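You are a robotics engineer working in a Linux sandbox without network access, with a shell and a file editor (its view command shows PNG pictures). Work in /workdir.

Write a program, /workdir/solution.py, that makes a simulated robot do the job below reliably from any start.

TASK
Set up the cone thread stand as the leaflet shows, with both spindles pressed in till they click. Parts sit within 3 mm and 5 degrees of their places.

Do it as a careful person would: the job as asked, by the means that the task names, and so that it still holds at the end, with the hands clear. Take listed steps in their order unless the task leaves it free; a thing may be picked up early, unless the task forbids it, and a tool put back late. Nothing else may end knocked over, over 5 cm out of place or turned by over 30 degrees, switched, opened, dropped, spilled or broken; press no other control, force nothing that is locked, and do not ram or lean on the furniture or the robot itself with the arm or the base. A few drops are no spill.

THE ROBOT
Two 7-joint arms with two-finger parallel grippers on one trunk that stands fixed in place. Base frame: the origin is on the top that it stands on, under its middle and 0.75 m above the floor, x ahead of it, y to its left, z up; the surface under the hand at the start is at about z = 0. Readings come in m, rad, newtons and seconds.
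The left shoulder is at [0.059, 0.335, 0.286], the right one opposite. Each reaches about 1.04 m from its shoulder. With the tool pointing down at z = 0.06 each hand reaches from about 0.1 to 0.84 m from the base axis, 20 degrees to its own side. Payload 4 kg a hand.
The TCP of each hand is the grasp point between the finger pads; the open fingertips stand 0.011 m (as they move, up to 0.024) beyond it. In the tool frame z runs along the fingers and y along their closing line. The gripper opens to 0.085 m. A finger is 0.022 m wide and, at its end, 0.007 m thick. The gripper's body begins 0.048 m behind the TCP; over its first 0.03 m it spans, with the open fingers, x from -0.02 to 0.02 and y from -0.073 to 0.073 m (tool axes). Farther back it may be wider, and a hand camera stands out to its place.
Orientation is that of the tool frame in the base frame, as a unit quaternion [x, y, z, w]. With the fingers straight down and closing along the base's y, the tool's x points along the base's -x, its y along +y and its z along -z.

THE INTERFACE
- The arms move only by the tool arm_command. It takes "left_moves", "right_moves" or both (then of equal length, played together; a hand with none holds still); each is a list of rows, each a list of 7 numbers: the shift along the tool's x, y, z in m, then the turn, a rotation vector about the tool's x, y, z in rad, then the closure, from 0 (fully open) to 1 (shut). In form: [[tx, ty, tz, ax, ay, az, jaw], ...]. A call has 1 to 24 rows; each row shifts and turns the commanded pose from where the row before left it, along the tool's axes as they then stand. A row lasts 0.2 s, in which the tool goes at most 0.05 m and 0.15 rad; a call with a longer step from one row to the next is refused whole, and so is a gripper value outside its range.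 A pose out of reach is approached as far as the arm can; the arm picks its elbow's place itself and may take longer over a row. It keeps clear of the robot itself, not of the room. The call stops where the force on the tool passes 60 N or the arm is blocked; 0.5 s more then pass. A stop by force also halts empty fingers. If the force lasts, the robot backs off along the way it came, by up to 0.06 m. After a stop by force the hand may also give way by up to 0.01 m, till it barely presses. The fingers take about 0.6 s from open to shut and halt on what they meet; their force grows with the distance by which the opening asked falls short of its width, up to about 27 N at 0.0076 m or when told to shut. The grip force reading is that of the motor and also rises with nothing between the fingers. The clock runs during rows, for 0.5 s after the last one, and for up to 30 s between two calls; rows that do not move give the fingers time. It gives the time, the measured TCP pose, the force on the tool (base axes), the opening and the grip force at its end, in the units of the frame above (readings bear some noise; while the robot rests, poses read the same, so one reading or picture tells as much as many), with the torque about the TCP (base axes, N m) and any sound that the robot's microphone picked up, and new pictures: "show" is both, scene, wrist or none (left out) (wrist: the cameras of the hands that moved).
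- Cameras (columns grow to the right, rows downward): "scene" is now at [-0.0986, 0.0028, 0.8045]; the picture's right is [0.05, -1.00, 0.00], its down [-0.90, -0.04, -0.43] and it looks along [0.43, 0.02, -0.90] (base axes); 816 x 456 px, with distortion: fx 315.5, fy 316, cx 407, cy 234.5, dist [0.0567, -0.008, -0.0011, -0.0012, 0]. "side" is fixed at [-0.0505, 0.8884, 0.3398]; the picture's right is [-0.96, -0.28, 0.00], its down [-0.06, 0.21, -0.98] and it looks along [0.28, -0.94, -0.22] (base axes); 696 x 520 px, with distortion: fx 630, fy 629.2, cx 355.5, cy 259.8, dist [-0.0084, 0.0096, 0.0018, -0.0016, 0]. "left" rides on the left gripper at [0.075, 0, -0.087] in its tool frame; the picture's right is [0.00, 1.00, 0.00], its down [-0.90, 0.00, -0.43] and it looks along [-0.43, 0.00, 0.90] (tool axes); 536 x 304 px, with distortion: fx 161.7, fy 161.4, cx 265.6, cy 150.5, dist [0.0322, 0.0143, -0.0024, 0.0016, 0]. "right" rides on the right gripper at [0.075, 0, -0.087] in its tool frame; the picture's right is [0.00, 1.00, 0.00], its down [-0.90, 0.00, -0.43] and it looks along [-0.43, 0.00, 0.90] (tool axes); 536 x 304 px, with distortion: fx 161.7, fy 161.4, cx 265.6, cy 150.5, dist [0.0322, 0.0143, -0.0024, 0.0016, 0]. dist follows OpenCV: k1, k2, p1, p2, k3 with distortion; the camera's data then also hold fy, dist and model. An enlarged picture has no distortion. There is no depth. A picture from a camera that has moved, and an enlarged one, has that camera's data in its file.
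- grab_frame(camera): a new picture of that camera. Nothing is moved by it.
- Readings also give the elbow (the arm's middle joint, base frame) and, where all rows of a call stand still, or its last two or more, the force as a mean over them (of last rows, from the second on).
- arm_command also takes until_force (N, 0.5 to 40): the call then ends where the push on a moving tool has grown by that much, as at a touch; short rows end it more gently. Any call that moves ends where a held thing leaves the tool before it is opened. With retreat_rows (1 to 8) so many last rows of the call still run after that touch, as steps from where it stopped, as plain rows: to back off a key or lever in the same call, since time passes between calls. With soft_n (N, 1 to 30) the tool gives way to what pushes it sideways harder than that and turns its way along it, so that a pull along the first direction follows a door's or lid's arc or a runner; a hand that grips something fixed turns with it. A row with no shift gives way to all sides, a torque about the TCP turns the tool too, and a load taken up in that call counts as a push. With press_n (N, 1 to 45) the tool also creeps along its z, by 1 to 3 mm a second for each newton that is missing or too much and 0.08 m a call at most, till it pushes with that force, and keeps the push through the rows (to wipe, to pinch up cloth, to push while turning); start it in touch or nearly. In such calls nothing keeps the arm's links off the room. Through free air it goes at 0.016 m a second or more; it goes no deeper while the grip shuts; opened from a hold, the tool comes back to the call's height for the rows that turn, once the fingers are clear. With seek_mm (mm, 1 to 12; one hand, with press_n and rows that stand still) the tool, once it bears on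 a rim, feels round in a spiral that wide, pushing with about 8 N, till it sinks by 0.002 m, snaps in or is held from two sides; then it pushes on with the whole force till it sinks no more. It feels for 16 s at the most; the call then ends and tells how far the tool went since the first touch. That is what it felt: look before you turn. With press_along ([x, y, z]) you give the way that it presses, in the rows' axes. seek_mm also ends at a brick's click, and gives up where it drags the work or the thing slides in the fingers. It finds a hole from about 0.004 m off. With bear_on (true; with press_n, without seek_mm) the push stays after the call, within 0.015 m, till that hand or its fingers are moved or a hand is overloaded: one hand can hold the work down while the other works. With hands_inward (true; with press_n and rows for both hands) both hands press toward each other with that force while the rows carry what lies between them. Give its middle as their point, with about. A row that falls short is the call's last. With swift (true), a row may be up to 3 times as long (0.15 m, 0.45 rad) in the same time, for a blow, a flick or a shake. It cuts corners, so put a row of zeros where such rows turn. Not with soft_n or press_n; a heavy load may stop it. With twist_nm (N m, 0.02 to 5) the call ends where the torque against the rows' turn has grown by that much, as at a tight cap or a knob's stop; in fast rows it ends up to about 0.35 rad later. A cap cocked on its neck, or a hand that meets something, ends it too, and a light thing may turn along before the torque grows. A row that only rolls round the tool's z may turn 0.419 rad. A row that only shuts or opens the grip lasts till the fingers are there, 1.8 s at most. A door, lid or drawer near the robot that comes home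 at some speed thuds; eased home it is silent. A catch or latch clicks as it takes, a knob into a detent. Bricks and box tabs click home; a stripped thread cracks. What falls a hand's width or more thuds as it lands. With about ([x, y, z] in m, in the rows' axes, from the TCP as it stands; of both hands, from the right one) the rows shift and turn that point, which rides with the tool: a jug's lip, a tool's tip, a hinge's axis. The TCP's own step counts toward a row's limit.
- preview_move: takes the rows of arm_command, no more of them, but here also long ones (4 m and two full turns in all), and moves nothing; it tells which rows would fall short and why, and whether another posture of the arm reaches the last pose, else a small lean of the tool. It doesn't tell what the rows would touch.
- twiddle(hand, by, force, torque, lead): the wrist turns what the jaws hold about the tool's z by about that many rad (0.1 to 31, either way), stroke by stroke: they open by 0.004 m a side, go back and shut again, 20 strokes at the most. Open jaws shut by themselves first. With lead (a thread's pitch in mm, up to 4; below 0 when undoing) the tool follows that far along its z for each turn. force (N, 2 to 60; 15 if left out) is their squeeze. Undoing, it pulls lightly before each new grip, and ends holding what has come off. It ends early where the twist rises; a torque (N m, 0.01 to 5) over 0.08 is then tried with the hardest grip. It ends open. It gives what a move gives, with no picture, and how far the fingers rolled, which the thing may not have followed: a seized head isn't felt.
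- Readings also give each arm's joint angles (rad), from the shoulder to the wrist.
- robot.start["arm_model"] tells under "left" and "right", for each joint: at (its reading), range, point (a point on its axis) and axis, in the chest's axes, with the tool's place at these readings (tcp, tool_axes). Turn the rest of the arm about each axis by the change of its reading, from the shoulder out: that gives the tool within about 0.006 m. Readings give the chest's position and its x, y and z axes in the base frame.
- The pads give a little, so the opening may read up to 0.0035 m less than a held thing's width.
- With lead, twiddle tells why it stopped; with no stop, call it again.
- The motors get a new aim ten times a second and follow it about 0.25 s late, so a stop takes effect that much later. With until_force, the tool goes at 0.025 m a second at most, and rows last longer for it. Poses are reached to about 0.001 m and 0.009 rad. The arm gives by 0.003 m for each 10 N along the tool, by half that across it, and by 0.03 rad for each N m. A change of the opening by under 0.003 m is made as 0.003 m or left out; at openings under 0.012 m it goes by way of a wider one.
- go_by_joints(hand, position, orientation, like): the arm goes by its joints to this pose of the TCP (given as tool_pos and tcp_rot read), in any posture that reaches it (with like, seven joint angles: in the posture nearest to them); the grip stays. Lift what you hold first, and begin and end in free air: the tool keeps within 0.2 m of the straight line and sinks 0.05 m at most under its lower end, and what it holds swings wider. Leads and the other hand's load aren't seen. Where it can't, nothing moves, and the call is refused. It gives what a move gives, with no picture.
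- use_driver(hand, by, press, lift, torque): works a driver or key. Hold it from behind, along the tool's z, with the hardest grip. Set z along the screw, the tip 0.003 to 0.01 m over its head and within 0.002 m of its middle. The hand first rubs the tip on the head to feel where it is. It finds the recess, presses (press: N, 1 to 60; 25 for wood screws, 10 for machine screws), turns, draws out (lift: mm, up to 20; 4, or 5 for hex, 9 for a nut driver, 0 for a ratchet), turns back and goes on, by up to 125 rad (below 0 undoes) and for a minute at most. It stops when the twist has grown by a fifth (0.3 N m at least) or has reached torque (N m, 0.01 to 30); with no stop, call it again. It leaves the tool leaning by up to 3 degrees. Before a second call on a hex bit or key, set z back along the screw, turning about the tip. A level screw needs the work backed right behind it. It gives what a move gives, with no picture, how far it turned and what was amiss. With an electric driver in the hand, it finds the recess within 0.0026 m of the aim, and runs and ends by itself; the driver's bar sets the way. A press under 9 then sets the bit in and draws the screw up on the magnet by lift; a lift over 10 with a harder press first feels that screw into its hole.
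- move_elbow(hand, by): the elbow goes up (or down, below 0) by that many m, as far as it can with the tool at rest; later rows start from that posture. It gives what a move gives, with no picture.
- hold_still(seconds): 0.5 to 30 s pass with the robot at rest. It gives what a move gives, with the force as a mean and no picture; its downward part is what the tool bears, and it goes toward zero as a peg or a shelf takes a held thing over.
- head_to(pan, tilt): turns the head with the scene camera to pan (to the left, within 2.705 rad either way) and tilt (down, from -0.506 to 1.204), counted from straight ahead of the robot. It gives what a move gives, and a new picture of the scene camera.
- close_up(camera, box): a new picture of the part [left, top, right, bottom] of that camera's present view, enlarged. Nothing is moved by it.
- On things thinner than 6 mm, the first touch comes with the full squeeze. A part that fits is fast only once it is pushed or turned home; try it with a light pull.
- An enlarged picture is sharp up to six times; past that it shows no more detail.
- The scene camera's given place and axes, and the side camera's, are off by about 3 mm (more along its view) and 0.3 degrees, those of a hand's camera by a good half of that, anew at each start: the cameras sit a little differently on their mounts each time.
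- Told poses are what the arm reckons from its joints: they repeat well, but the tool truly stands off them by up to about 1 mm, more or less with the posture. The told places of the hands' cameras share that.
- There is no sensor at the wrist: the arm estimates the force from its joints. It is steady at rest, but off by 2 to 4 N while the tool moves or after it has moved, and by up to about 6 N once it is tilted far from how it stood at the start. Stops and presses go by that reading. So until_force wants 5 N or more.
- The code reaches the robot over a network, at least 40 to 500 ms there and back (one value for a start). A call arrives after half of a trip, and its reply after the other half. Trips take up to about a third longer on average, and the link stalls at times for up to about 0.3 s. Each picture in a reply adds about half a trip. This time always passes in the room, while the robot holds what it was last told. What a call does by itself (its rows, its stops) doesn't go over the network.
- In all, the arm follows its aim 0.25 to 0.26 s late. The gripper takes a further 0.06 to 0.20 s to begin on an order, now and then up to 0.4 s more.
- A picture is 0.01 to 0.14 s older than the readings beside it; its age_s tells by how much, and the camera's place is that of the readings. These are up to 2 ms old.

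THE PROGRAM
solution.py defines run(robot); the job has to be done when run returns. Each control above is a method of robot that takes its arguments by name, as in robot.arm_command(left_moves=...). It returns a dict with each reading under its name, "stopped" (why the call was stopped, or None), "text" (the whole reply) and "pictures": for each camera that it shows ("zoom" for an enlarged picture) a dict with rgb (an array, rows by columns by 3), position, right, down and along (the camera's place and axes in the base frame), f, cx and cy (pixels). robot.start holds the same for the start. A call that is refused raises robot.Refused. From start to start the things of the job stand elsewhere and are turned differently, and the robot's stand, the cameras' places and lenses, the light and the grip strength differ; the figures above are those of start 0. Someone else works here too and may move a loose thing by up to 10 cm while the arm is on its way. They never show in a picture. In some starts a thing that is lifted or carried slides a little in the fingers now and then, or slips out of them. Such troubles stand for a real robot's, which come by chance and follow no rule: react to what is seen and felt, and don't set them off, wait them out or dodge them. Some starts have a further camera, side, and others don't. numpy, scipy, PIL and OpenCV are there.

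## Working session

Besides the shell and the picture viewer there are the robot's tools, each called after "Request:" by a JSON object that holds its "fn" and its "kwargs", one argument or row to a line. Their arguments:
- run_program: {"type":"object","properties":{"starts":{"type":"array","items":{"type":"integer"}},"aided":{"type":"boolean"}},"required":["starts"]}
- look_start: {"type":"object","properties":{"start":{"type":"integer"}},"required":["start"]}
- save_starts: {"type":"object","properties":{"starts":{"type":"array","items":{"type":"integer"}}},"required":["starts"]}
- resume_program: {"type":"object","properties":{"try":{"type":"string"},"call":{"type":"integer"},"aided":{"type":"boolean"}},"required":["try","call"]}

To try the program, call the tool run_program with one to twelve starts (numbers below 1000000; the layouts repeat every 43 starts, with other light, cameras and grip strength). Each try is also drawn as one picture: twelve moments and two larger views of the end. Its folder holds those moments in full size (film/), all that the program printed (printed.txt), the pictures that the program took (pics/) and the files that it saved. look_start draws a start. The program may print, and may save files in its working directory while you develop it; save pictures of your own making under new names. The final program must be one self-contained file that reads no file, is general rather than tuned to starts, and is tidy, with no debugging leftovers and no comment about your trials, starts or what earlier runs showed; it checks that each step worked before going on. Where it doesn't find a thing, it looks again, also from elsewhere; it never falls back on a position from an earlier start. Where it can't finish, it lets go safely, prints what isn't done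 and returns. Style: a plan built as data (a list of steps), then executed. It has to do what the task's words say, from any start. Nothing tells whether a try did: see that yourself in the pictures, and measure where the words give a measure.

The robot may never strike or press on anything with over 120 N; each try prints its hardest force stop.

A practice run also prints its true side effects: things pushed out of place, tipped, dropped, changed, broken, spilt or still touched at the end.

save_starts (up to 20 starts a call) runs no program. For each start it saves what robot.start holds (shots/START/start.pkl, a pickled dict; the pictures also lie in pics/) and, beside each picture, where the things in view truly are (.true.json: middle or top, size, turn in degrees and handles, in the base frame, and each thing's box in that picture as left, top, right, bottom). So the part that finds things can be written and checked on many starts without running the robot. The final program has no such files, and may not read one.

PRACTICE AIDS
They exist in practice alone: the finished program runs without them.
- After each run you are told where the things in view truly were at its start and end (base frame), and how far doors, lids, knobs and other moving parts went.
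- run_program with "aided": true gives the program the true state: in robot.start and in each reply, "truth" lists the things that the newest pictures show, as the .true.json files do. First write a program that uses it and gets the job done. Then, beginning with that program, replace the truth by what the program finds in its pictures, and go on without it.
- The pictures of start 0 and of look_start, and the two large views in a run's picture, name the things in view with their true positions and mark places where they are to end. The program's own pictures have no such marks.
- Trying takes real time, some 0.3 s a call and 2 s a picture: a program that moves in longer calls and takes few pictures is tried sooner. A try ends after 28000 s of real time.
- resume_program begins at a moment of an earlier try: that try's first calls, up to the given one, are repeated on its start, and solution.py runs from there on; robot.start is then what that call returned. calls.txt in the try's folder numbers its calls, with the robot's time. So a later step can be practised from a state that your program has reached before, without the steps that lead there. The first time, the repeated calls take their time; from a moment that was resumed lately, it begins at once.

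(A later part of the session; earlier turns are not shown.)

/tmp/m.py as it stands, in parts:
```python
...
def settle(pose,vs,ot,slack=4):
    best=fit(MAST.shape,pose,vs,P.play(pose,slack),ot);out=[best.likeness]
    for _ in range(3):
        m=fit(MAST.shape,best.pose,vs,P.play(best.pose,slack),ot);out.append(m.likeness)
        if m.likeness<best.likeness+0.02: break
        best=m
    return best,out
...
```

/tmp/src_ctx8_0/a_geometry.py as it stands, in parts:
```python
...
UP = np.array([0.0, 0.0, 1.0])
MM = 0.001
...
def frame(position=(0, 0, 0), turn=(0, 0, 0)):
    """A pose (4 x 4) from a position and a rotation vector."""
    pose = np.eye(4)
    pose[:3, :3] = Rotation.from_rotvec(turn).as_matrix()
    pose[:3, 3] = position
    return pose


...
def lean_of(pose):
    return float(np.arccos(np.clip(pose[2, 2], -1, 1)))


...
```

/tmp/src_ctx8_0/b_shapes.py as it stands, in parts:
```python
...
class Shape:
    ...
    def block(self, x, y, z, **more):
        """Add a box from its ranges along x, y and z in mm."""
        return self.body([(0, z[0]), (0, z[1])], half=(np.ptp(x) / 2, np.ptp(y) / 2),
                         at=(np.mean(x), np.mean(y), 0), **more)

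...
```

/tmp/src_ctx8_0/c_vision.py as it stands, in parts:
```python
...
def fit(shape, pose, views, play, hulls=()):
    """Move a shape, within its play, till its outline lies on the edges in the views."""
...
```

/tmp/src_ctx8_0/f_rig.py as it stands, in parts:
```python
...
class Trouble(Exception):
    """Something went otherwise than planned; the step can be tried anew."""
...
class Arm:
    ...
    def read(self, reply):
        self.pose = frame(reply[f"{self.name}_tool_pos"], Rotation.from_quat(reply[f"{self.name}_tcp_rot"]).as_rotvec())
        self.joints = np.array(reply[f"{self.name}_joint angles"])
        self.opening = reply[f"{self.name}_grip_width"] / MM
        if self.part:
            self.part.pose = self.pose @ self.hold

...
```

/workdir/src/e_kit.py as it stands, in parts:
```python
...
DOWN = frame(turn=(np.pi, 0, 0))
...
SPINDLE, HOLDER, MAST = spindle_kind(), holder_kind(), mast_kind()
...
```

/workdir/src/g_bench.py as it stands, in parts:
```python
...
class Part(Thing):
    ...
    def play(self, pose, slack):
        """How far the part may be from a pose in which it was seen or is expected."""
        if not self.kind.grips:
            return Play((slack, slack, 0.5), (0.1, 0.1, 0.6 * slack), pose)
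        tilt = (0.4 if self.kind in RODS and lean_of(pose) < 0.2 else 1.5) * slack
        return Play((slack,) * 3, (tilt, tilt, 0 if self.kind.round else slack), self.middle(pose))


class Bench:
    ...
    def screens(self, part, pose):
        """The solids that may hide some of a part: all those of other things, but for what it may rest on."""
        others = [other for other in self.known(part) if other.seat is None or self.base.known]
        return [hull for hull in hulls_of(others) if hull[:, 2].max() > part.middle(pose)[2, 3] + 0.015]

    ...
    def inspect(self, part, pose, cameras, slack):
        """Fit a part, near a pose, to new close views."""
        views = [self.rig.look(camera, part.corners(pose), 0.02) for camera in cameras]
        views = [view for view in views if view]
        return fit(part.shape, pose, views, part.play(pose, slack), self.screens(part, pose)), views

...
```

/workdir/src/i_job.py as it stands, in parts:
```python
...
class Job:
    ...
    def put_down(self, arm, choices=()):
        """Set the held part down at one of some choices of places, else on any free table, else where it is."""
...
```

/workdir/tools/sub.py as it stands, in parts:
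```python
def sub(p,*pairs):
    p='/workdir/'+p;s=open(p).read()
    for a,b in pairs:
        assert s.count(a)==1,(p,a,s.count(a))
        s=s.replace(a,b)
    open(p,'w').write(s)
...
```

```bash
cd /workdir && cat src/g_bench.py
```

```text
# ---------------------------------------------------------------- what is on the table

TABLE_ZONE = ((0.0, -0.72), (0.56, 0.62))       # the least and the greatest x and y
LEAFLET_ZONE = ((0.42, -0.45), (0.72, 0.45))
SURE = 0.56                 # the quality of a fit from which a thing counts as found
FAINT = 0.45                # and from which it counts as seen where it is expected


class Part(Thing):
    """A thing on the table. `homes` are the things, and the poses on them, where it is looked for first."""

    def __init__(self, name, kind, homes=()):
        super().__init__(kind.shape, frame())
        self.name, self.kind, self.homes = name, kind, homes
        self.seen = False       # ever
        self.known = False      # to be at its pose now
        self.seat = None        # its pose on the base, once it sits there

    @property
    def racked(self):
        return self.kind in RODS and lean_of(self.pose) < 0.2

    def middle(self, pose=None):
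        return (self.pose if pose is None else pose) @ frame(MM * self.kind.centre * UP)

    def guises(self):
        """The part's pose, and all those that come to the same."""
        pose = self.pose
        if self.kind.round and lean_of(pose) > 5 * DEG:
            pose = pose @ spun(np.arctan2(-pose[2, 1], -pose[2, 0]))
        poses = self.kind.turned(pose)
        reversal = frame(2 * MM * self.kind.centre * UP) @ DOWN
        return np.concatenate([poses, poses @ reversal]) if self.kind.reversible else poses

    def corners(self, pose=None):
        return carry(self.pose if pose is None else pose, np.concatenate(self.shape.hulls))

    def play(self, pose, slack):
        """How far the part may be from a pose in which it was seen or is expected."""
        if not self.kind.grips:
            return Play((slack, slack, 0.5), (0.1, 0.1, 0.6 * slack), pose)
        tilt = (0.4 if self.kind in RODS and lean_of(pose) < 0.2 else 1.5) * slack
        return Play((slack,) * 3, (tilt, tilt, 0 if self.kind.round else slack), self.middle(pose))


class Bench:
    """Finds the things on the table and keeps track of them."""

    def __init__(self, rig):
        self.rig = rig
        self.earlier = []       # views of the table from before anything was moved
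        self.leaflet, self.base = Part("leaflet", LEAFLET), Part("base", BASE)
        spindle_board, mast_board = Part("spindle board", SPINDLE_BOARD), Part("mast board", MAST_BOARD)
        rack = [(spindle_board, frame(MM * np.array([x, 55, 8]))) for x in (0, -50)]
        self.parts = [self.leaflet, self.base, spindle_board, mast_board,
                      Part("mast", MAST, [(mast_board, frame(MM * np.array([0, 60, 8])))]),
                      Part("spindle", SPINDLE, rack), Part("spindle", SPINDLE, rack),
                      Part("red cone", RED_CONE), Part("blue cone", BLUE_CONE),
                      Part("holder", HOLDER), Part("holder", HOLDER)]

    def known(self, *without):
        return [part for part in self.parts if part.known and part not in without]

    def zone(self, near, far, margin):
        """The zone between two values of x that is by a margin wider than the base and the boards stand."""
        sides = [part.pose[1, 3] for part in self.parts if part.seen and part.kind.deck]
        return (near, min(sides) - margin), (far, max(sides) + margin)

    def screens(self, part, pose):
        """The solids that may hide some of a part: all those of other things, but for what it may rest on."""
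        others = [other for other in self.known(part) if other.seat is None or self.base.known]
        return [hull for hull in hulls_of(others) if hull[:, 2].max() > part.middle(pose)[2, 3] + 0.015]

    def put(self, part, pose):
        """Take a part to be at this pose; what is seated on the base goes with it."""
        part.pose, part.known, part.seen = pose, True, True
        for other in self.parts:
            if part is self.base and other.seat is not None:
                other.pose = pose @ other.seat

    def cameras_for(self, point, count):
        """The cameras that have the clearest view of a point, the nearer the better."""
        def blur(camera):
            local = carry(inverse(camera.pose), point)
            sight = np.linspace(point, camera.pose[:3, 3], 40)[2:-6]
            solids = [solid for arm in self.rig.arms for solid in arm.body()]
            hidden = min(solid.distance(sight).min() for solid in solids) < 0
            outside = (np.abs(local[:2]) * np.diag(camera.lens)[:2] > 0.48 * camera.size * local[2]).any()
            return np.linalg.norm(local) / camera.lens[0, 0] + hidden + 2 * outside
        cameras = sorted([self.rig.scene, *self.rig.cameras.values()], key=blur)
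        return [camera for camera in cameras[:count] if camera is cameras[0] or blur(camera) < 2]

    def cameras_with(self, arm, point, count):
        """A hand's own camera, and as many more as asked of those with a clear view of a point."""
        own = self.rig.cameras[arm]
        return [own] + [camera for camera in self.cameras_for(point, count + 1) if camera is not own][:count]

    def inspect(self, part, pose, cameras, slack):
        """Fit a part, near a pose, to new close views."""
        views = [self.rig.look(camera, part.corners(pose), 0.02) for camera in cameras]
        views = [view for view in views if view]
        return fit(part.shape, pose, views, part.play(pose, slack), self.screens(part, pose)), views

    def follow(self, part, cameras, slack):
        """Look whether a part is still where it was, and refine its pose."""
        match, _ = self.inspect(part, part.pose, cameras, slack)
        if match.shown.sum() < GLIMPSE:
            return
        if match.quality < FAINT:
            part.known = False
            raise Trouble(f"the {part.name} is not where it was")
        self.put(part, match.pose)

    def look_down(self, zones):
        """Views of zones of the table, each given as a camera, a middle (x, y) and half a width."""
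        views = [self.rig.look(camera, [[x + half, y, 0], [x - half, y, 0], [x, y + half, 0], [x, y - half, 0]])
                 for camera, (x, y), half in zones]
        return [view for view in views if view]

    def overview(self):
        """Views of the whole table from the head, and of what lies under each hand."""
        zones = [(self.rig.scene, (0.27, y), 0.29) for y in (-0.38, 0.22)]
        zones += [(camera, arm.pose[:2, 3] * [0.8, 1], 0.24) for arm, camera in self.rig.cameras.items()]
        views = self.look_down(zones)
        self.earlier = self.earlier or views
        return views

    def around(self, point):
        return self.look_down([(camera, point[:2], 0.16) for camera in self.cameras_for(point, 2)])

    def guesses(self, part, views):
        """Poses at which a part may be, the likeliest first; those in a home come before all others."""
        yield from (thing.pose @ place for thing, place in part.homes if thing.known)
        ranked = []
        zone = LEAFLET_ZONE if part is self.leaflet else self.zone(0, 0.56, 0.33) if part.seen else TABLE_ZONE
        masks = [other for other in self.known(part) if other.kind.grips and (other.seat is None or self.base.known)
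                 or other is self.leaflet]
        in_rack = part.homes and not part.seen
        rests = [rest for rest in part.kind.rests if not in_rack or lean_of(rest) < 0.2]
        for view in views:
            for pose, score in search(part.kind, rests, view, zone, masks, self.earlier if part.seen else []):
                match = fit(part.shape, pose, [view], part.play(pose, 4), self.screens(part, pose))
                ranked.append((self.merit(part, match, [view]) + score, match.pose, view))
        tried = []
        for merit, pose, view in sorted(ranked, key=lambda guess: -guess[0]):
            if merit > 0.75 and len(tried) < 4 and all(not self.alike(part, pose, other) for other in tried):
                tried.append(pose)
                yield from self.on_top(part, pose, view)
                yield pose

    def on_top(self, part, pose, view):
        """Where else a part seen at a pose may be: nearer to the camera, on top of the base or a board."""
        middle = part.middle(pose)[:3, 3]
        sight = (view.pose[:3, 3] - middle) / (view.pose[2, 3] - middle[2])
        for thing in self.known(part) if part.kind.grips else []:
            raised = shifted(pose, (thing.kind.deck - 4) * MM * sight)
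            if thing.kind.deck and thing.distance(part.middle(raised)[:3, 3] * [1, 1, 0] + 4 * MM * UP) < 5 * MM:
                yield raised

    def merit(self, part, match, views):
        """How well a match looks like the part. A lying rod must end where it should, unlike the edge of a board."""
        if part.kind.badge:
            return match.likeness + 0.25 * (badge_share(part.kind, match.pose, views) - 0.5)
        if part.kind is not SPINDLE or lean_of(match.pose) < 0.2:
            return match.likeness
        beyond = [match.pose @ frame(side * 2 * MM * part.kind.centre * UP) for side in (-1, 1)]
        runs_on = max(fit(part.shape, pose, views, Play((0.3,) * 3, (0.2,) * 3, pose)).likeness for pose in beyond)
        return match.likeness - max(runs_on - 0.4, 0)

    @staticmethod
    def alike(part, a, b):
        distance, angle = apart(part.middle(a), part.middle(b))
        return distance < 0.012 and (a[:3, 2] @ b[:3, 2] > 0.97 if part.kind.round else angle < 0.2)

    def taken(self, part, pose):
        """Whether another thing of its sort is already known to be there."""
        return any(bool(other.kind.grips) == bool(part.kind.grips) and (other.seat is None or other.kind is part.kind)
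                   and apart(part.middle(pose), other.middle())[0] < (0.015 if part.kind.grips else 0.08)
                   for other in self.known(part))

    def spot(self, part, views):
        """Search views for a part and check each guess from close by; tells whether it was found."""
        best, found = SURE, None
        for pose in self.guesses(part, views):
            if self.taken(part, pose):
                continue
            cameras = [self.rig.scene] if part is self.leaflet else self.cameras_for(part.middle(pose)[:3, 3], 2)
            match, close = self.inspect(part, pose, cameras, 4)
            merit = self.merit(part, match, close)
            if merit > best and not self.taken(part, match.pose):
                best, found = merit, (match, close)
            if found and (best > SURE + 0.08 or part.kind in RODS and lean_of(found[0].pose) < 0.2):
                break
        if found:
            self.put(part, self.right_way_round(part.kind, *found))
        if found and part is self.base:
            self.register(self.rig.look(self.rig.scene, part.corners(), 0.02))
        return bool(found)

    @staticmethod
    def right_way_round(kind, match, views):
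        """A match's pose, turned end for end if the thing's badge is on the other side."""
        if not kind.badge:
            return match.pose
        return max(match.pose, match.pose @ spun(np.pi), key=lambda pose: badge_share(kind, pose, views))

    def register(self, view):
        """Shift a view so that the base lies in it just where it is taken to be; tells whether that worked."""
        slack = 2.5 + view.doubt / MM
        pose, view.doubt = self.base.pose, 0
        match = fit(BASE.shape, pose, [view], Play((slack,) * 3, (0.3, 0.3, 0.8), pose), self.screens(self.base, pose))
        if match.quality < SURE:
            return False
        mended = pose @ inverse(match.pose) @ view.pose
        if view.camera is self.rig.scene:
            view.camera.mend, view.camera.doubt = inverse(view.camera.mount) @ mended, 2 * MM
        view.pose, view.doubt = mended, 0.15 * MM + np.linalg.norm(match.spread[:2]) / 2
        return True

    def gauge(self, part, arm, play, slides=()):
        """Measure a part on or just over the base, against the base, from all sides that show it.
        If it isn't as expected, it is sought with more play, and lower by each of the slides."""
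        ring = [carry(frame((*part.pose[:2, 3], 0.02), heading * UP), (0.04, 0, 0)) for heading in circle(8)]
        window = np.vstack([np.minimum(part.corners(), (1, 1, 0.15 if part is arm.part else 1)), ring])
        views = [self.rig.look(camera, window, 0.005) for camera in self.cameras_with(arm, part.pose[:3, 3], 2)]
        views = [view for view in views if view and self.register(view)]
        if not views:
            self.base.known = False
            raise Trouble("the base is not where it was")
        matches = []
        for scale, slide in ((1, 0), (3, 0), *((2, slide) for slide in slides)):
            wider = Play(scale * np.array(play.shift), scale * np.array(play.turn), play.pivot)
            start = shifted(part.pose, -slide * UP)
            matches.append(fit(part.shape, start, views, wider, self.screens(part, start)))
            if matches[-1].quality > SURE:
                break
        return max(matches, key=lambda match: match.quality - 0.05 * (match is not matches[0]))
```

```bash
cd /workdir && cat src/i_job.py
```

```text
# ---------------------------------------------------------------- the job

@dataclass
class Step:
    """One step of the leaflet: a part, and its seat in mm along the base (label in front) and over the table."""
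    text: str
    kind: Kind
    along: float
    height: float

    @property
    def seat(self):
        return frame(MM * np.array([self.along, 0, self.height]))


PLAN = [
    Step("press the left spindle into the base", SPINDLE, -HOLE, 7.5),
    Step("press the right spindle into the base", SPINDLE, HOLE, 7.5),
    Step("slide a holder onto the left spindle", HOLDER, -HOLE, 20.5),
    Step("slide a holder onto the right spindle", HOLDER, HOLE, 20.5),
    Step("set the red cone on the left holder", RED_CONE, -HOLE, 24.5),
    Step("set the blue cone on the right holder", BLUE_CONE, HOLE, 24.5),
    Step("stand the mast in its socket, eyes over the cones", MAST, 0, 8),
]
TRIES = 12                          # for each step
SLIDES = (0.012, 0.024, 0.036)      # by which a part may have sunk in the fingers
ASIDES = [0 * UP] * 2 + [0.8 * MM * spun(heading)[:3, 0] for heading in 3 * circle(8)]      # aims at a seat, in turn


class Job:
    """Carries out the steps of the plan."""

    def __init__(self, robot):
        self.rig = Rig(robot)
        self.bench = Bench(self.rig)
        self.planner = Planner(self.rig, self.bench)

    # moving about

    def travel(self, arm, target, onward=()):
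        """Take a hand to a pose by a clear path; tells whether there was one."""
        path = self.planner.route(arm, target, onward)
        if path:
            self.rig.play(arm, path)
        return bool(path)

    def park(self, arm, index=0):
        """Take a hand to one of its stations, and open it unless it holds something."""
        station = self.planner.station(arm, index)
        if apart(arm.pose, station)[0] > 0.02 and not self.travel(arm, station):
            posture, _ = self.planner.posture(arm, station)
            self.rig.play(arm, self.planner.way_out(arm, posture))
            self.rig.swing(arm, posture)
        if not arm.part and arm.asked < WIDE_OPEN:
            self.rig.set_fingers(arm, WIDE_OPEN)

    def park_both(self, index=0):
        for arm in sorted(self.rig.arms, key=lambda arm: arm.pose[2, 3]):
            self.park(arm, index)

    def rise(self, arm, height):
        self.rig.go(arm, shifted(arm.pose, height * UP), 0.012)

    def back_off(self, arm):
        self.rig.go(arm, arm.pose @ STANDOFF, 0.02)

    def trim(self, arm, point, aim):
        """Make up for what the arm stays off: bring a point, given in the tool's axes, to its aim.
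        Tells whether something was touched."""
        for _ in range(4):
            off = aim - carry(arm.pose, point)
            if np.linalg.norm(off * [1, 1, 0.6]) < 0.45 * MM:
                break
            if self.rig.feel(arm, shifted(arm.pose, 0.65 * off), 0.003):
                return True
        return False

    def skim(self, arm, depth):
        """Go down by some depth, or till the fingertips are just clear of what they meet."""
        if self.rig.feel(arm, shifted(arm.pose, -depth * UP), 0.001):
            self.trim(arm, 0 * UP, arm.pose[:3, 3] + 1.3 * MM * UP)

    # finding things

    def survey(self):
        """Take the hands out of the way and find everything."""
        for arm in self.rig.arms:
            self.rig.go(arm, at_height(arm.pose, max(arm.pose[2, 3], 0.33)))
        self.park_both()
        for arm in self.rig.arms:
            self.rig.calibrate(arm)
        self.rig.turn_head(-0.15, 1.12)
        wide = self.rig.look(self.rig.scene, [[0.45, -0.5, 0], [0.45, 0.45, 0], [0.7, 0, 0.3]])
        self.bench.spot(self.bench.leaflet, [wide])
        self.find(self.bench.parts)

    def find(self, parts):
        """Look for those parts that aren't known: round where they were last, then from one station after another."""
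        for part in parts:
            if part.seen and not part.known:
                self.find_near(part, part.middle()[:3, 3] * [1, 1, 0])
        for index in range(len(STATIONS)):
            lost = [part for part in parts if not part.known]
            if lost:
                self.park_both(index)
                views = self.bench.overview()
                for part in lost:
                    self.bench.spot(part, views)

    def look_anew(self):
        """Take the hands clear, and find again all that isn't on the stand yet."""
        self.park_both()
        for part in self.bench.known(self.bench.leaflet, *(arm.part for arm in self.rig.arms)):
            part.known = part.seat is not None
            self.find([part])

    def find_near(self, part, point):
        """Look for a part round a point, from the stations and then from right above."""
        self.park_both()
        if self.bench.spot(part, self.bench.around(point)):
            return
        arm = max(self.rig.arms, key=lambda arm: (not arm.part, arm.side * point[1]))
        if self.travel(arm, frame((max(point[0], 0.25) + 0.05, point[1], 0.26)) @ DOWN):
            self.bench.spot(part, self.bench.around(point))

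    # handling parts

    def take(self, part, grasps):
        """Pick a part up by the first grasp that can be reached; gives the arm that holds it, or None."""
        for grasp in grasps[:8]:
            arm, target = grasp.arm, grasp.aim(grasp.start)
            self.park(self.rig.other(arm))
            if abs(arm.asked - grasp.grip.opening) > 3:
                self.rig.set_fingers(arm, grasp.grip.opening)
            if self.travel(arm, target @ STANDOFF, line(target @ STANDOFF, target, 0.015)):
                part.pose = grasp.start
                self.close_in(arm, part, grasp)
                self.grip(arm, part, grasp)
                self.rise(arm, LIFT)
                return arm
        return None

    def close_in(self, arm, part, grasp):
        """Bring the open fingers round a part in stages, looking at it before each."""
        cameras = self.bench.cameras_with(arm, part.middle()[:3, 3], 1)
        try:
            for count, slack, back in ((2, 3, 0.04), (1, 2, 0)):
                self.bench.follow(part, cameras[:count], slack)
                target = grasp.aim(part.pose)
                self.rig.go(arm, target @ frame(carry(inverse(target), arm.pose[:3, 3]) * UP))
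                touched = self.rig.feel(arm, target @ frame(-back * UP), 0.005)
                if touched and apart(arm.pose, target)[0] > 5 * MM * grasp.grip.pinch:
                    raise Trouble(f"the hand met something on its way to the {part.name}")
            self.bench.follow(part, cameras[:1], 2)
        except Trouble:
            self.back_off(arm)
            raise
        off = (grasp.aim(part.pose) - arm.pose)[:3, 3] * [1, 1, 0]
        if np.linalg.norm(off) > 0.7 * MM:
            self.rig.feel(arm, shifted(arm.pose, off), 0.003)
        if grasp.grip.pinch:
            self.skim(arm, 2 * POISE)

    def grip(self, arm, part, grasp):
        """Shut the fingers on a part and check that they hold it."""
        width = grasp.grip.width
        self.rig.set_fingers(arm, width - 14)
        if abs(arm.opening - width) > 2 + 0.15 * width:
            opening = arm.opening
            self.let_go(arm, grasp.grip.opening)
            raise Trouble(f"the fingers closed to {opening:.0f} mm on the {part.name}")
        arm.part, arm.grasp, arm.gripped = part, grasp, arm.opening
        arm.hold = grasp.hold(inverse(arm.pose) @ part.pose)

    def let_go(self, arm, opening):
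        arm.part = None
        self.rig.set_fingers(arm, opening)
        self.back_off(arm)

    def bring(self, arm, goals, rise):
        """Carry the held part to some way over one of the goals; gives that goal, or None."""
        self.park(self.rig.other(arm))
        for goal in self.planner.placings(arm, goals, rise)[:8]:
            tool = goal @ inverse(arm.hold)
            above = shifted(tool, rise * UP)
            if self.travel(arm, above, line(above, tool, 0.02) + line(tool, tool @ STANDOFF, 0.04)):
                return goal
        self.planner.dead_ends.append(arm.grasp)
        return None

    def put_down(self, arm, choices=()):
        """Set the held part down at one of some choices of places, else on any free table, else where it is."""
        part = arm.part
        spares = (self.planner.spare_places(part, stance) for stance in part.kind.stances)
        for places in itertools.chain(choices, spares):
            if self.bring(arm, places, LIFT) is not None:
                break
        self.rig.feel(arm, shifted(arm.pose, -(part.corners()[:, 2].min() + 0.012) * UP), 0.002)
        self.let_go(arm, arm.gripped + RELEASE)

    def set_aside(self, part, goal):
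        """Move a part to where it is out of the way and, if it has a goal, easy to take there."""
        for aim, stance in itertools.product([None] if goal is None else [goal, None], part.kind.stances):
            places = self.planner.spare_places(part, stance, aim)
            arm = self.take(part, self.planner.grasps(part, places))
            if arm:
                self.put_down(arm, [places])
                return True
        return False

    def shove(self, part):
        """Push a part that can't be taken where it lies into the open; tells whether there was a way to."""
        for arm, tool, push in [] if part.racked else self.planner.shoves(part)[:12]:
            self.park(self.rig.other(arm))
            self.rig.set_fingers(arm, 0)
            if self.travel(arm, tool @ STANDOFF, line(tool @ STANDOFF, tool, 0.015)):
                before = part.middle()
                self.bench.follow(part, self.bench.cameras_with(arm, before[:3, 3], 1), 3)
                tool = shifted(tool, (part.middle() - before)[:3, 3] * [1, 1, 0] + POISE * UP)
                self.rig.go(arm, tool @ STANDOFF)
                if not self.rig.feel(arm, tool, 0.005):
                    self.skim(arm, POISE + 3 * MM)
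                    self.rig.feel(arm, shifted(arm.pose, push), 0.005)
                part.known = False
                self.back_off(arm)
                return True
        return False

    def fetch(self, parts, goal):
        """Take whichever of the parts is easiest to bring to a goal, having made room for that if need be."""
        blocker = self.planner.on_seat(parts[0], goal)
        goals, rise = parts[0].kind.turned(goal), parts[0].kind.rise(goal)
        if blocker is None or blocker in parts:
            choices = [(part, self.planner.grasps(part, goals, rise)) for part in ([blocker] if blocker else parts)]
            for part, grasps in sorted(choices, key=lambda choice: choice[1][0].cost if choice[1] else np.inf):
                arm = self.take(part, grasps)
                if arm:
                    return arm
            part, grasps = choices[0]
            helpful = (other for other in self.planner.loose(part) if self.planner.grasps(part, goals, rise, other))
            blocker = part if grasps else next(helpful, part)
        if self.set_aside(blocker, goal if blocker in parts else None) or self.shove(blocker):
            raise Trouble(f"the {blocker.name} had to be moved first")
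        blocker.known = False
        self.planner.dead_ends.clear()
        raise Trouble(f"no way to move the {blocker.name}")

    # putting parts onto the stand

    def insert(self, arm, seat):
        """Put the held part onto its seat; where it lands on the rim, measure anew and aim a little aside."""
        part, base = arm.part, self.bench.base
        goal = self.bring(arm, part.kind.turned(base.pose @ seat), part.kind.rise(seat))
        if goal is None:
            self.put_down(arm)
            raise Trouble(f"no way to carry the {part.name} to its place")
        seat = inverse(base.pose) @ goal
        self.bench.follow(base, self.bench.cameras_with(arm, base.pose[:3, 3], 1), 3)
        goal, mouth = base.pose @ seat, base.pose[2, 3] + MM * part.kind.mouth
        for aside in ASIDES:
            if part.kind in RODS:
                self.sound(arm, at_height(goal, mouth))
            elif self.rig.feel(arm, at_height(goal, mouth + 0.014) @ inverse(arm.hold), 0.005):
                self.rise(arm, 0.01)
            self.align(arm, shifted(at_height(goal, mouth + 0.003), aside))
            if self.lower(arm, mouth, goal[2, 3]):
                return self.let_go(arm, arm.gripped + RELEASE)
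            self.rise(arm, max(mouth + 0.014 - part.pose[2, 3], 0.006))
        self.put_down(arm)
        raise Trouble(f"the {part.name} did not go in")

    def sound(self, arm, rim):
        """Touch down beside a hole with the held rod, whose shiny foot shows badly, to learn how low that hangs."""
        part = arm.part
        spots = np.array([shifted(rim, side * 0.009 * arm.pose[:3, 1]) for side in (-1, 1)])
        spot = next(iter(self.planner.placings(arm, spots, 0.012)), spots[0])
        self.rig.feel(arm, at_height(spot, part.pose[2, 3]) @ inverse(arm.hold), 0.005)
        if self.rig.feel(arm, shifted(spot, -0.02 * UP) @ inverse(arm.hold), 0.003):
            print("  sounded", round(1000 * (part.pose[2, 3] - rim[2, 3]), 1))  # DEV
            arm.hold = inverse(arm.pose) @ at_height(part.pose, rim[2, 3])
        self.rise(arm, 0.005 + max(rim[2, 3] - (arm.pose @ arm.hold)[2, 3], 0))

    def align(self, arm, hover):
        """Bring the held part to a pose just over its seat, measuring it against the base."""
        part = arm.part
        give, slides = (0.5, ()) if part.kind in RODS else (2.5, SLIDES)
        for _ in range(4):
            pads = frame(arm.pose[:3, 3], yaw_of(arm.pose @ spun(np.pi / 2)) * UP)      # x is their closing line
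            match = self.bench.gauge(part, arm, Play((0.8, 2, give), (3, 1, 1), pads), slides)
            if match.quality > FAINT:
                arm.hold, part.pose = inverse(arm.pose) @ match.pose, match.pose
            if part.kind.round:
                hover = hover @ spun(yaw_of(inverse(hover) @ part.pose))
            distance, angle = apart(hover, part.pose)
            print("  align", part.name, np.round(1000 * (hover - part.pose)[:3, 3], 2), np.round(angle / DEG, 2), np.round(match.agreed, 2), np.round(match.spread[:3] * 1000, 2))  # DEV
            astray = distance > 1.5 * MM or angle > 0.7 * DEG
            touched = astray and self.rig.feel(arm, hover @ inverse(arm.hold), 0.004)
            if touched or self.trim(arm, arm.hold[:3, 3], hover[:3, 3]):
                self.rise(arm, 0.004)
                hover = at_height(hover, part.pose[2, 3])
                print("  touched while aligning")  # DEV
            elif distance < 2 * MM and angle < 1.5 * DEG:
                break

    def lower(self, arm, mouth, height):
        """Feed the held part in at the mouth of its seat and down to where it sits; tells whether it went in."""
        part = arm.part

        def down_to(level, stride, force=TOUCH):
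            touched = self.rig.feel(arm, shifted(arm.pose, (level - part.pose[2, 3]) * UP), stride, force)
            print("  down", touched, np.round(1000 * (part.pose[:3, 3] - start), 1), round(1000 * (part.pose[2, 3] - height), 1), self.rig.clicked)  # DEV
            return touched

        start = part.pose[:3, 3].copy()  # DEV
        if down_to(mouth - 0.008, 0.0015) and not self.rig.clicked:
            if part.kind.round:
                self.rig.seek(arm)
                print("  sought", np.round(1000 * (part.pose[:3, 3] - start), 1))  # DEV
            if part.pose[2, 3] > mouth - 0.005:
                return False
        if part.pose[2, 3] > height + 0.008:
            down_to(height + 0.005, 0.005, TOUCH + 3)
        down_to(height - 0.008, 0.0015)
        inside = abs(part.pose[2, 3] - height) < 0.004 if part.kind in RODS else part.pose[2, 3] < mouth - 0.008
        if inside and part.kind.clicks and not self.rig.clicked:
            down_to(height - 0.01, 0.0015, 25)
        return inside or self.rig.clicked

    def press(self, part, goal):
        """Press a spindle home with shut fingertips."""
        tools = part.kind.turned(goal) @ Grip(2 * part.kind.centre, 0, 0, ()).pose(0)
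        others = self.bench.known(part)
        choices = [(cost + apart(arm.pose, tool)[0], arm, tool) for arm in self.rig.arms
                   for cost, tool in zip(self.planner.rate(arm, tools, 0, others, LIFT), tools) if cost < np.inf]
        for _, arm, tool in sorted(choices, key=lambda choice: choice[0])[:12]:
            self.park(self.rig.other(arm))
            self.rig.set_fingers(arm, 0)
            above = shifted(tool, 0.03 * UP)
            if self.travel(arm, above, line(above, shifted(tool, 0.002 * UP), 0.01)):
                self.bench.follow(self.bench.base, self.bench.cameras_with(arm, goal[:3, 3], 1), 2)
                self.rig.feel(arm, shifted(tool, 0.006 * UP), 0.005)
                self.rig.feel(arm, shifted(tool, -0.02 * UP), 0.002, 40)
                print("  fingertips", self.rig.clicked)  # DEV
                self.back_off(arm)
                return arm
        raise Trouble(f"no way to press on the {part.name}")

    def measure(self, part, arm, seat):
        """Look where a part that should be on its seat is."""
        part.pose = self.bench.base.pose @ seat
        match = self.bench.gauge(part, arm, Play((1, 1, 3), (1, 1, 1), part.pose))
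        print("  seated", np.round(1000 * (inverse(part.pose) @ match.pose)[:3, 3], 2), round(lean_of(match.pose) / DEG, 1), np.round(match.agreed, 2))  # DEV
        part.pose, part.known = match.pose, match.quality > FAINT

    def sits(self, part, seat):
        """Whether a part is within 3 mm and 5 degrees of a seat; one that clicks may still stand on its catch."""
        off = inverse(self.bench.base.pose @ seat) @ part.pose
        askew = 0 if part.kind.round else abs(np.sin(yaw_of(off)))
        return (part.known and np.linalg.norm(off[:2, 3]) < 3 * MM and max(lean_of(off), askew) < 5 * DEG
                and abs(off[2, 3]) < (10 if part.kind.clicks else 3) * MM)

    # the steps

    def attempt(self, step):
        """Go on with a step from how things stand; raises Trouble unless its part ends on its seat."""
        base = self.bench.base
        parts = [part for part in self.bench.parts if part.kind is step.kind and part.seat is None]
        for part in parts:
            part.homes = [home for home in part.homes if home[0] is not base] + [(base, step.seat)] * part.seen
        self.find([base, *parts])
        if not base.known or not any(part.known for part in parts):
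            raise Trouble(f"can't find the {parts[0].name if base.known else base.name}")
        arm = next((arm for arm in self.rig.arms if arm.part), None)
        if arm and arm.part not in parts:
            self.put_down(arm)
        part = next((part for part in parts if self.sits(part, step.seat)), None)
        if part is None or arm and arm.part:
            arm = arm if arm and arm.part else self.fetch([part for part in parts if part.known], base.pose @ step.seat)
            part = arm.part
            self.insert(arm, step.seat)
            self.measure(part, arm, step.seat)
        if part.kind.clicks and not self.rig.clicked and self.sits(part, step.seat):
            self.press(part, base.pose @ step.seat)
        if not (self.rig.clicked if part.kind.clicks else self.sits(part, step.seat)):
            raise Trouble(f"the {part.name} is not home")
        part.seat, part.known = step.seat, True
        self.bench.put(base, base.pose)

    def do(self, step):
        """Try a step till it has worked; tells whether it did."""
        self.rig.clicked = False
        self.planner.dead_ends.clear()
        bumped = False
        for _ in range(TRIES):
            try:
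                if bumped:
                    self.look_anew()
                self.attempt(step)
                return True
            except Trouble as trouble:
                bumped = isinstance(trouble, Bump)
                print(f"{step.text}: {trouble}")
        return False

    def withdraw(self):
        """Put down whatever is held and take the hands clear."""
        for arm in self.rig.arms:
            try:
                if arm.part:
                    self.put_down(arm)
                self.park(arm)
            except Trouble as trouble:
                print(trouble)


def run(robot):
    job = Job(robot)
    steps = list(PLAN)
    try:
        job.survey()
        while steps and job.do(steps[0]):
            print("done:", steps.pop(0).text)
    except Trouble as trouble:
        print(trouble)
    job.withdraw()
    for step in steps:
        print("not done:", step.text)
```

```bash
cd /workdir && cat src/e_kit.py; cat tools/dev.py; cat build.sh
```

```text
# ---------------------------------------------------------------- the kit and the robot's own body

HOLE = 58                   # mm from the middle of the base to each spindle
POISE = 7 * MM              # over the table, from where the fingertips feel for it
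ACROSS = (0, np.pi / 2, 0)
DOWN = frame(turn=(np.pi, 0, 0))


def resting(lean, height, headings, centre):
    """Poses in which a thing's axis leans by so many degrees, with its point `centre` mm up the axis at this height."""
    rest = frame(MM * height * UP, (0, lean * DEG, 0)) @ frame(-MM * centre * UP)
    return [spun(heading) @ rest for heading in headings]


@dataclass(eq=False)
class Kind:
    """A sort of thing: how it looks, how it may rest, how it is taken and how it goes onto the stand."""
    shape: Shape
    rests: list
    centre: float = 0       # mm up its axis to its middle
    step: float = 4         # mm between the spots at which it is searched for
    spins: tuple = (0,)     # the turns about its axis that leave it the same
    grips: tuple = ()
    mouth: float = 0        # mm over the table at which its foot meets what guides it to its seat
    stances: tuple = ()     # how it may be put down on the table, the best way first
    deck: float = 0         # mm over the table of a flat top on which other things may lie
    badge: tuple = ()       # the spans in x and y and the height, in mm, of a brass or wooden face on that top
    reversible: bool = False
    clicks: bool = False

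    @property
    def round(self):
        return len(self.spins) > 2

    def rise(self, seat):
        """From how far over its seat it is lowered."""
        return MM * self.mouth + 0.035 - seat[2, 3]

    def turned(self, pose):
        """A pose, and all those about its axis that come to the same."""
        return pose @ np.array([spun(angle) for angle in self.spins])


@dataclass(frozen=True)
class Grip:
    """A way to hold a thing; lengths in mm, angles in degrees."""
    height: float           # up the thing's axis to the point between the pads
    bite: float             # from that point to the fingertips
    width: float
    tilts: tuple            # of the tool from the axis, about the closing line; over 0 toward the camera
    spin: float = 0
    cost: float = 0
    pinch: bool = False     # a thin thing that lies flat is held by the pads' lowest corners; the bite is theirs

    @property
    def opening(self):
        return min(self.width + (16 if self.pinch else 30), WIDE_OPEN)

    @property
    def poise(self):
        """How far over its place the hand stops; a pinch feels its way down from there."""
        return POISE * self.pinch * UP

    def pose(self, tilt):
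        """The tool's pose in the thing's axes."""
        aside, bite = 0, self.bite
        if self.pinch:
            aside, bite = np.sign(tilt) * (11 - bite * np.cos(tilt * DEG)), bite * abs(np.sin(tilt * DEG))
        return (frame(MM * self.height * UP, self.spin * DEG * UP) @ DOWN @ frame(turn=(0, -tilt * DEG, 0))
                @ frame(MM * np.array([aside, 0, bite - fingertip(self.width)])))


def fingertip(opening):
    """How far the fingertips stand beyond the TCP at this opening; in mm."""
    return np.sqrt(57.2 ** 2 - (opening / 2 - 4.9) ** 2) - 33


def both(*tilts):
    return tuple(sign * tilt for tilt in tilts for sign in (1, -1))


def base_kind():
    shape = Shape(tone=(-1, 1, 0)).body([(8.4, 0.6), (8.4, 20)], half=(89.6, 41.6))
    shape.block((-13, 13), (-13, 13), (20, 34), toned=False).mark((0, 0, 34), half=(5.4, 5.4))
    shape.mark((HOLE, 0, 20), 4.2).mark((-HOLE, 0, 20), 4.2).mark((0, -40, 20.5), half=(30, 6.2))
    return Kind(shape, resting(0, 0, circle(60), 0), step=6, deck=20, badge=((-30, 30), (-46, -34), 20))


def board_kind(half_width, rack):
    shape = Shape(tone=(-0.6, 0, 0.2)).block((-half_width, half_width), (-95, 95), (0, 8))
    shape.block(*rack[:2], (8, rack[2]), toned=False)
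    return Kind(shape, resting(0, 0, circle(60), 0), step=7, deck=8, badge=rack)


def leaflet_kind():
    shape = Shape(tone=(0.1, 0.2, 0.3)).body([(0, -4), (0, 0)], half=(210, 151), at=(0, -19, 133), turn=(1.04, 0, 0))
    return Kind(shape, resting(0, 0, np.arange(-130, -49, 2.5) * DEG, 0), centre=133, step=10)


def spindle_kind():
    shape = Shape().body([(3, 0), (4, 1), (4, 84), (3, 85)], sharp=())
    grips = (Grip(76, 12, 8, (0, *both(15, 30))), Grip(72, 10, 8, both(45, 60), cost=1),
             *(Grip(height, 3, 8, (40, *both(50, 60, 70, 80, 90)), cost=cost, pinch=True)
               for height, cost in ((68, 3), (55, 4), (42.5, 5), (78, 5))))
    rests = resting(90, 8, circle(48)[:24], 42.5) + resting(0, 4, [0], 0)
    return Kind(shape, rests, 42.5, 3, circle(24), grips, mouth=20,
                stances=resting(90, 4, [0], 42.5), reversible=True, clicks=True)


def holder_kind():
    shape = Shape(tone=(0.1, 0.2, 0.3))
    shape.body([(22, 0), (22, 3.2), (17.5, 3.2), (14.6, 33.8), (12, 37)], sharp=(0, 2))
    shape.mark((0, 0, 37), 4.4).mark((0, 0, 0), 4.4, facing=-1)
    rests = resting(0, 22, [0], 18) + resting(17, 23, circle(8), 18) + resting(180, 22, [0], 18)
    rests += [rest for lean in (85, 103, 121) for rest in resting(lean, 21, circle(16), 18)]
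    grips = (Grip(22, 13, 33, (0, *both(15, 30))), Grip(22, 8, 33, both(45, 60, 75, 90, 120, 135), cost=1))
    return Kind(shape, rests, 18, 3, circle(24), grips, mouth=92, stances=[frame(), *resting(103, 18, [0], 18)])


def cone_kind(tone):
    shape = Shape(tone).body([(22.2, 0), (21.3, 8)], sharp=(0,), toned=False)
    shape.body([(24, 8), (27, 11.5), (20.5, 71), (17.8, 75)], sharp=(0,))
    shape.body([(12.7, 75), (11.6, 85)], toned=False).mark((0, 0, 85), 9).mark((0, 0, 0), 20, facing=-1)
    rests = resting(0, 46, [0], 42) + resting(96, 25, circle(24), 42) + resting(70, 36, circle(24), 42)
    grips = (Grip(58, 16, 46, (0, *both(15, 30))), Grip(48, 12, 47, both(35, 45, 55, 65, 80, 95), cost=0.3),
             Grip(38, 12, 49, both(110, 125, 140), cost=1))
    return Kind(shape, rests, 42, 4, circle(24), grips, mouth=92, stances=[frame(), *resting(96, 23, [0], 42)])


def mast_kind():
    shape = Shape().block((-4.9, 4.9), (-4.9, 4.9), (0, 225))
    shape.body([(2.5, -50), (2.5, 50)], at=(0, 0, 218.5), turn=ACROSS, sharp=())
    for x in (-HOLE, HOLE):
        shape.body([(8, 216), (8, 221)], at=(x, 0, 0), sharp=()).mark((x, 0, 221), 3.8)
    rests = [rest @ spun(np.pi / 2) for rest in resting(90, 9, circle(96), 130)]
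    rests += resting(73, 42, circle(96), 130) + resting(0, 4, circle(32)[:16], 0)
    grips = (Grip(208, 16, 10, (15, 25)), Grip(208, 16, 10, (0, 35, -20), cost=1),
             Grip(150, 14, 10, both(45, 60, 75), 90, cost=2), Grip(150, 14, 10, both(60, 75, 90), cost=3),
             *(Grip(height, 5, 10, (35, 40, *both(45, 55, 65, 75, 90)), 90, cost, pinch=True)
               for height, cost in ((140, 4), (120, 5), (165, 6))))
    return Kind(shape, rests, 130, 4, (0, np.pi), grips, mouth=34, stances=rests[:1])


BASE, LEAFLET = base_kind(), leaflet_kind()
SPINDLE_BOARD = board_kind(80, ((-65, 15), (41, 69), 24))
MAST_BOARD = board_kind(90, ((-20, 20), (42, 78), 34))
SPINDLE, HOLDER, MAST = spindle_kind(), holder_kind(), mast_kind()
RED_CONE, BLUE_CONE = cone_kind((0.8, -0.8, 0)), cone_kind((0, -0.4, 0.4))
RODS = (SPINDLE, MAST)


@functools.cache
def fingers(opening):
    """The moving parts of a gripper at this opening (mm), in the tool's axes."""
    shape, tip, inner = Shape(), fingertip(opening), opening / 2
    for side in (-1, 1):
        shape.block((-11, 11), sorted(side * np.array([inner, inner + 7])), (tip - 37.5, tip))
        shape.block((-11, 11), sorted(side * np.array([inner + 6, inner + 15])), (tip - 46, tip - 13))
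        shape.block((-19, 19), sorted(side * np.array([inner + 3, inner + 31])), (tip - 66, tip - 38))
    knuckles = 62 + 0.13 * opening
    return shape.block((-20, 20), (-knuckles, knuckles), (-95, -48))


def pads_shape():
    shape = Shape()
    for y in (-45.9, 45.9):
        shape.body([(4.6, -3.3), (4.6, 3.3)], half=(6.4, 18.4), at=(0, y, -12.5), turn=(np.pi / 2, 0, 0), sharp=())
    return shape


def wrist_shape():
    shape = Shape().body([(42, -310), (42, -85)]).block((40, 106), (-22, 22), (-121, -79))
    return shape.block((-62, -20), (-22, 22), (-124, -81)).block((30, 85), (-53, 53), (-172, -138))


@functools.cache
def rod_shape(length, radius):
    return Shape().body([(0.6 * radius, -radius), (radius, -0.4 * radius), (radius, length + 0.4 * radius),
                         (0.6 * radius, length + radius)])


def rod(start, end, radius):
    """A round link between two points."""
    turn = Rotation.align_vectors([end - start], [UP])[0].as_rotvec()
    return Thing(rod_shape(round(np.linalg.norm(end - start) / MM, -1), radius), frame(start, turn))


OPEN_PADS, WRIST = pads_shape(), wrist_shape()
HEAD_FOOT = Thing(Shape().body([(52, 0), (52, 45)]).block((-100, 85), (-28, 28), (45, 105)), frame())
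import glob,pickle,sys,time,os
for _f in sorted(glob.glob('/workdir/src/*.py')): exec(compile(open(_f).read(),_f,'exec'))
from PIL import Image
np.set_printoptions(precision=3,suppress=True,linewidth=170)
def campose(p):
    T=np.eye(4);T[:3,:3]=Rotation.from_matrix(np.array([p['right'],p['down'],p['along']]).T).as_matrix();T[:3,3]=p['position'];return T
def mkview(p,doubt=0.0): return View(p['cam'],p,campose(p),doubt)
def dataset(): return {int(f.split('start')[1].split('/')[0]):pickle.load(open(f,'rb')) for f in sorted(glob.glob('/workdir/runs/009_*/log.pkl')+glob.glob('/workdir/runs/010_*/log.pkl')) if 'start16' not in f}
def truth(d,name): return [t for t in d['start']['truth'] if t['name']==name]
def tpose(t,z=0): return frame([t['centre'][0],t['centre'][1],z],UP*t['yaw']*DEG)
def overlay(view,items,k=2,crop=None,mask=False):
    im=view.rgb.astype(np.uint8).copy()
    if mask: im[np.isfinite(view.screen)]//=2
    im=cv2.resize(im,None,fx=k,fy=k,interpolation=cv2.INTER_CUBIC);allp=[]
    for shape,pose,col in items:
        o=Outline.of(shape,pose,view);px=view.project(o.points)[0];allp.append(px)
        for u in px:
            if np.abs(u).max()<5000: cv2.circle(im,tuple(int(round(c*16)) for c in (u+0.5)*k-0.5),12,col,-1,cv2.LINE_AA,4)
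    if crop is not None and allp:
        px=np.concatenate(allp)*k;lo=np.maximum(px.min(0)-crop,0).astype(int);hi=(px.max(0)+crop).astype(int)
        c=im[lo[1]:max(hi[1],0),lo[0]:max(hi[0],0)]
        if c.size: im=c
    return im
def sheet(ims,path,W=1600):
    x=y=h=0;pos=[]
    for im in ims:
        if x+im.shape[1]>W and x>0: x=0;y+=h;h=0
        pos.append((x,y));x+=im.shape[1]+2;h=max(h,im.shape[0]+2)
    m=Image.new('RGB',(W,y+h))
    for im,p in zip(ims,pos): m.paste(Image.fromarray(im),p)
    m.save(path)
class Log:
    def __init__(s,run):
        s.dir=sorted(glob.glob(f'/workdir/runs/{run}*'))[-1] if '_' in str(run) else sorted(glob.glob(f'/workdir/runs/*_start{run}'))[-1]
        s.L=pickle.load(open(s.dir+'/log.pkl','rb'));s.fits=s.L['fits']
    def view(s,i,pose=None,doubt=None):
        e=s.L['views'][i];p=dict(e['pic']);p['rgb']=cv2.imdecode(p['rgb'],1)
        v=View(e['cam'],p,e['pose'] if pose is None else pose,e['doubt'] if doubt is None else doubt)
        sc=cv2.imdecode(e['screen'],-1).astype(np.float32)/1e4;v.screen=np.where(sc>6.4,np.inf,sc).astype(np.float32);return v
    def shape(s,n): return OPEN_PADS if n=='PADS' else globals()[n].shape
    def case(s,i):
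        f=s.fits[i];return s.shape(f['shape']),f['pose'],[s.view(*v) for v in f['views']],Play(*f['play']),f['hulls'] if 'hulls' in f else hulls_of([Thing(s.shape(n),p) for n,p in f['others']])
    def draw(s,i,k=1,refit=False,crop=None):
        sh,p,vs,pl,ot=s.case(i);out=fit(sh,p,vs,pl,ot) if refit else None
        if refit: print(i,out.quality,out.agreed,out.shown,(out.pose-p)[:3,3]*1000)
        ims=[]
        for v in vs:
            v.screen=v.screened(ot);ims.append(overlay(v,[(sh,out.pose if refit else s.fits[i]['out'][0],(255,0,255))],k,crop,mask=True))
        return ims
#!/bin/bash
# build.sh [dev] [extra tail] -> solution.py
cd /workdir
if [ "$1" = dev ]; then cat src/*.py tools/tail_dev.py $2 > solution.py; else cat src/*.py | grep -v '# DEV$' > solution.py; fi
python3 -m py_compile solution.py && wc -l solution.py
```

```bash
cd /workdir && cp -r src /tmp/src_ctx9_0 && cat tools/sub.py && cat tools/inject.py && python3 - <<'E'
import re
p='/workdir/src/g_bench.py'
s=open(p).read()
s=s.replace('''            match, close = self.inspect(part, pose, cameras, 4)
            merit = self.merit(part, match, close)
''','''            match, close = self.inspect(part, pose, cameras, 4)
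            if part.kind is MAST and lean_of(match.pose) > 0.5:
                ways = (match.pose, match.pose @ frame(MAST_LENGTH * MM * UP) @ DOWN)
                match = max((self.settle(part, way, close) for way in ways), key=lambda way: way.likeness)
            merit = self.merit(part, match, close)
''')
s=s.replace('''    def follow(self, part, cameras, slack):''','''    def settle(self, part, pose, views):
        """Fit a part again and again, each time from where the last fit has left it, for as long as that helps."""
        best = None
        for _ in range(4):
            match = fit(part.shape, pose, views, part.play(pose, 4), self.screens(part, pose))
            if best and match.likeness < best.likeness + 0.02:
                break
            best, pose = match, match.pose
        return best

    def follow(self, part, cameras, slack):''')
open(p,'w').write(s)
p='/workdir/src/e_kit.py'
s=open(p).read()
s=s.replace('''POISE = 7 * MM ''','''MAST_LENGTH = 225           # mm
POISE = 7 * MM ''')
s=s.replace("block((-4.9, 4.9), (-4.9, 4.9), (0, 225))","block((-4.9, 4.9), (-4.9, 4.9), (0, MAST_LENGTH))")
open(p,'w').write(s)
E
grep -n "class Match" -A25 src/c_vision.py
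```

```text
def sub(p,*pairs):
    p='/workdir/'+p;s=open(p).read()
    for a,b in pairs:
        assert s.count(a)==1,(p,a,s.count(a))
        s=s.replace(a,b)
    open(p,'w').write(s)
def between(p,a,b,new):
    p='/workdir/'+p;s=open(p).read();i=s.index(a);j=s.index(b,i) if b else len(s);open(p,'w').write(s[:i]+new+s[j:])
_call3 = Rig.call
def _call4(self, control, **kw):
    r = _call3(self, control, **kw)
    if r.get("truth"): self.truth = r["truth"]
    return r
Rig.call = _call4
_bring = Job.bring
_DROPPED = set()
def _bring2(self, arm, goals, rise):
    part, rig, pl = arm.part, self.rig, self.planner
    if part.name in _DROPPED or part.name not in INJECT or rise == LIFT: return _bring(self, arm, goals, rise)
    _DROPPED.add(part.name)
    self.park(rig.other(arm))
    rng = np.random.default_rng(int(abs(rig.robot.start["left_tool_pos"][0]) * 1e4) + len(_DROPPED) + SEED)
    g = pl.placings(arm, goals, rise)[0]
    path = pl.route(arm, shifted(g @ inverse(arm.hold), rise * UP))
    k = int(len(path) * rng.uniform(0.15, 0.8)); rows = rig.rows(arm, path[:k + 2])
    for row in rows[max(k - 2, 0):]: row[6] = 1 - min(arm.gripped + 20, 85) / 85
    arm.part = None; arm.asked = min(arm.gripped + 20, 85)
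    for f in range(0, len(rows), 24): rig.call("arm_command", **{arm.name + "_moves": rows[f:f + 24]})
    part.pose = arm.pose @ arm.hold; part.known = False
    raise Trouble("INJECTED drop of " + part.name)
Job.bring = _bring2
_spot = Bench.spot
def _spot2(self, part, views):
    ok = _spot(self, part, views)
    if part.name in _DROPPED:
        t = [(t["centre"], t["tilt"]) for t in self.rig.call("grab_frame", camera="scene").get("truth") or [] if part.name.split()[-1] in t["name"] and "board" not in t["name"]]
        trace("  spot", part.name, ok, np.round(part.middle()[:3, 3], 3), round(lean_of(part.pose) / DEG), t)
    return ok
Bench.spot = _spot2
162:class Match:
163-    """A fitted pose and its spread. For each view: the share of the outline that it shows, how much of that lies
164-    on edges, and how much on edges with the thing's own tone inside."""
165-    pose: np.ndarray
166-    spread: np.ndarray
167-    shown: np.ndarray
168-    agreed: np.ndarray
169-    toned: np.ndarray
170-
171-    @property
172-    def quality(self):
173-        return float(self.agreed @ self.shown / max(self.shown.sum(), GLIMPSE))
174-
175-    @property
176-    def likeness(self):
177-        return float(self.toned @ self.shown / max(self.shown.sum(), 0.4))
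178-
179-
180-def climb(slopes, places, strengths, starts, widths):
181-    """From each start, the nearest amounts at which the outline lies on edges; the best of them and its spread."""
182-    amounts, count = starts, starts.shape[1]
183-    products = (slopes[:, :, None] * slopes[:, None]).reshape(len(slopes), -1)
184-    for width in widths:
185-        pull = strengths * np.exp(-0.5 * (((amounts @ slopes.T)[..., None] - places) / width) ** 2)
186-        nearest = pull.argmax(2)
187-        pull = np.take_along_axis(pull, nearest[..., None], 2)[..., 0]
```

```bash
cd /workdir && python3 - <<'E'
exec(open('tools/sub.py').read())
sub('src/i_job.py',('''        self.put_down(arm)
        raise Trouble(f"the {part.name} did not go in")''','''        self.put_down(arm)
        part.known = False
        raise Trouble(f"the {part.name} did not go in")'''))
E
(cat tools/inject.py; echo 'INJECT=("mast",); SEED=1') > /tmp/exp.py; ./build.sh dev /tmp/exp.py; ls runs | tail -8
```

```text
2121 solution.py
030_start98
030_start99
031_start44
031_start45
031_start46
031_start48
031_start51
031_start60
```

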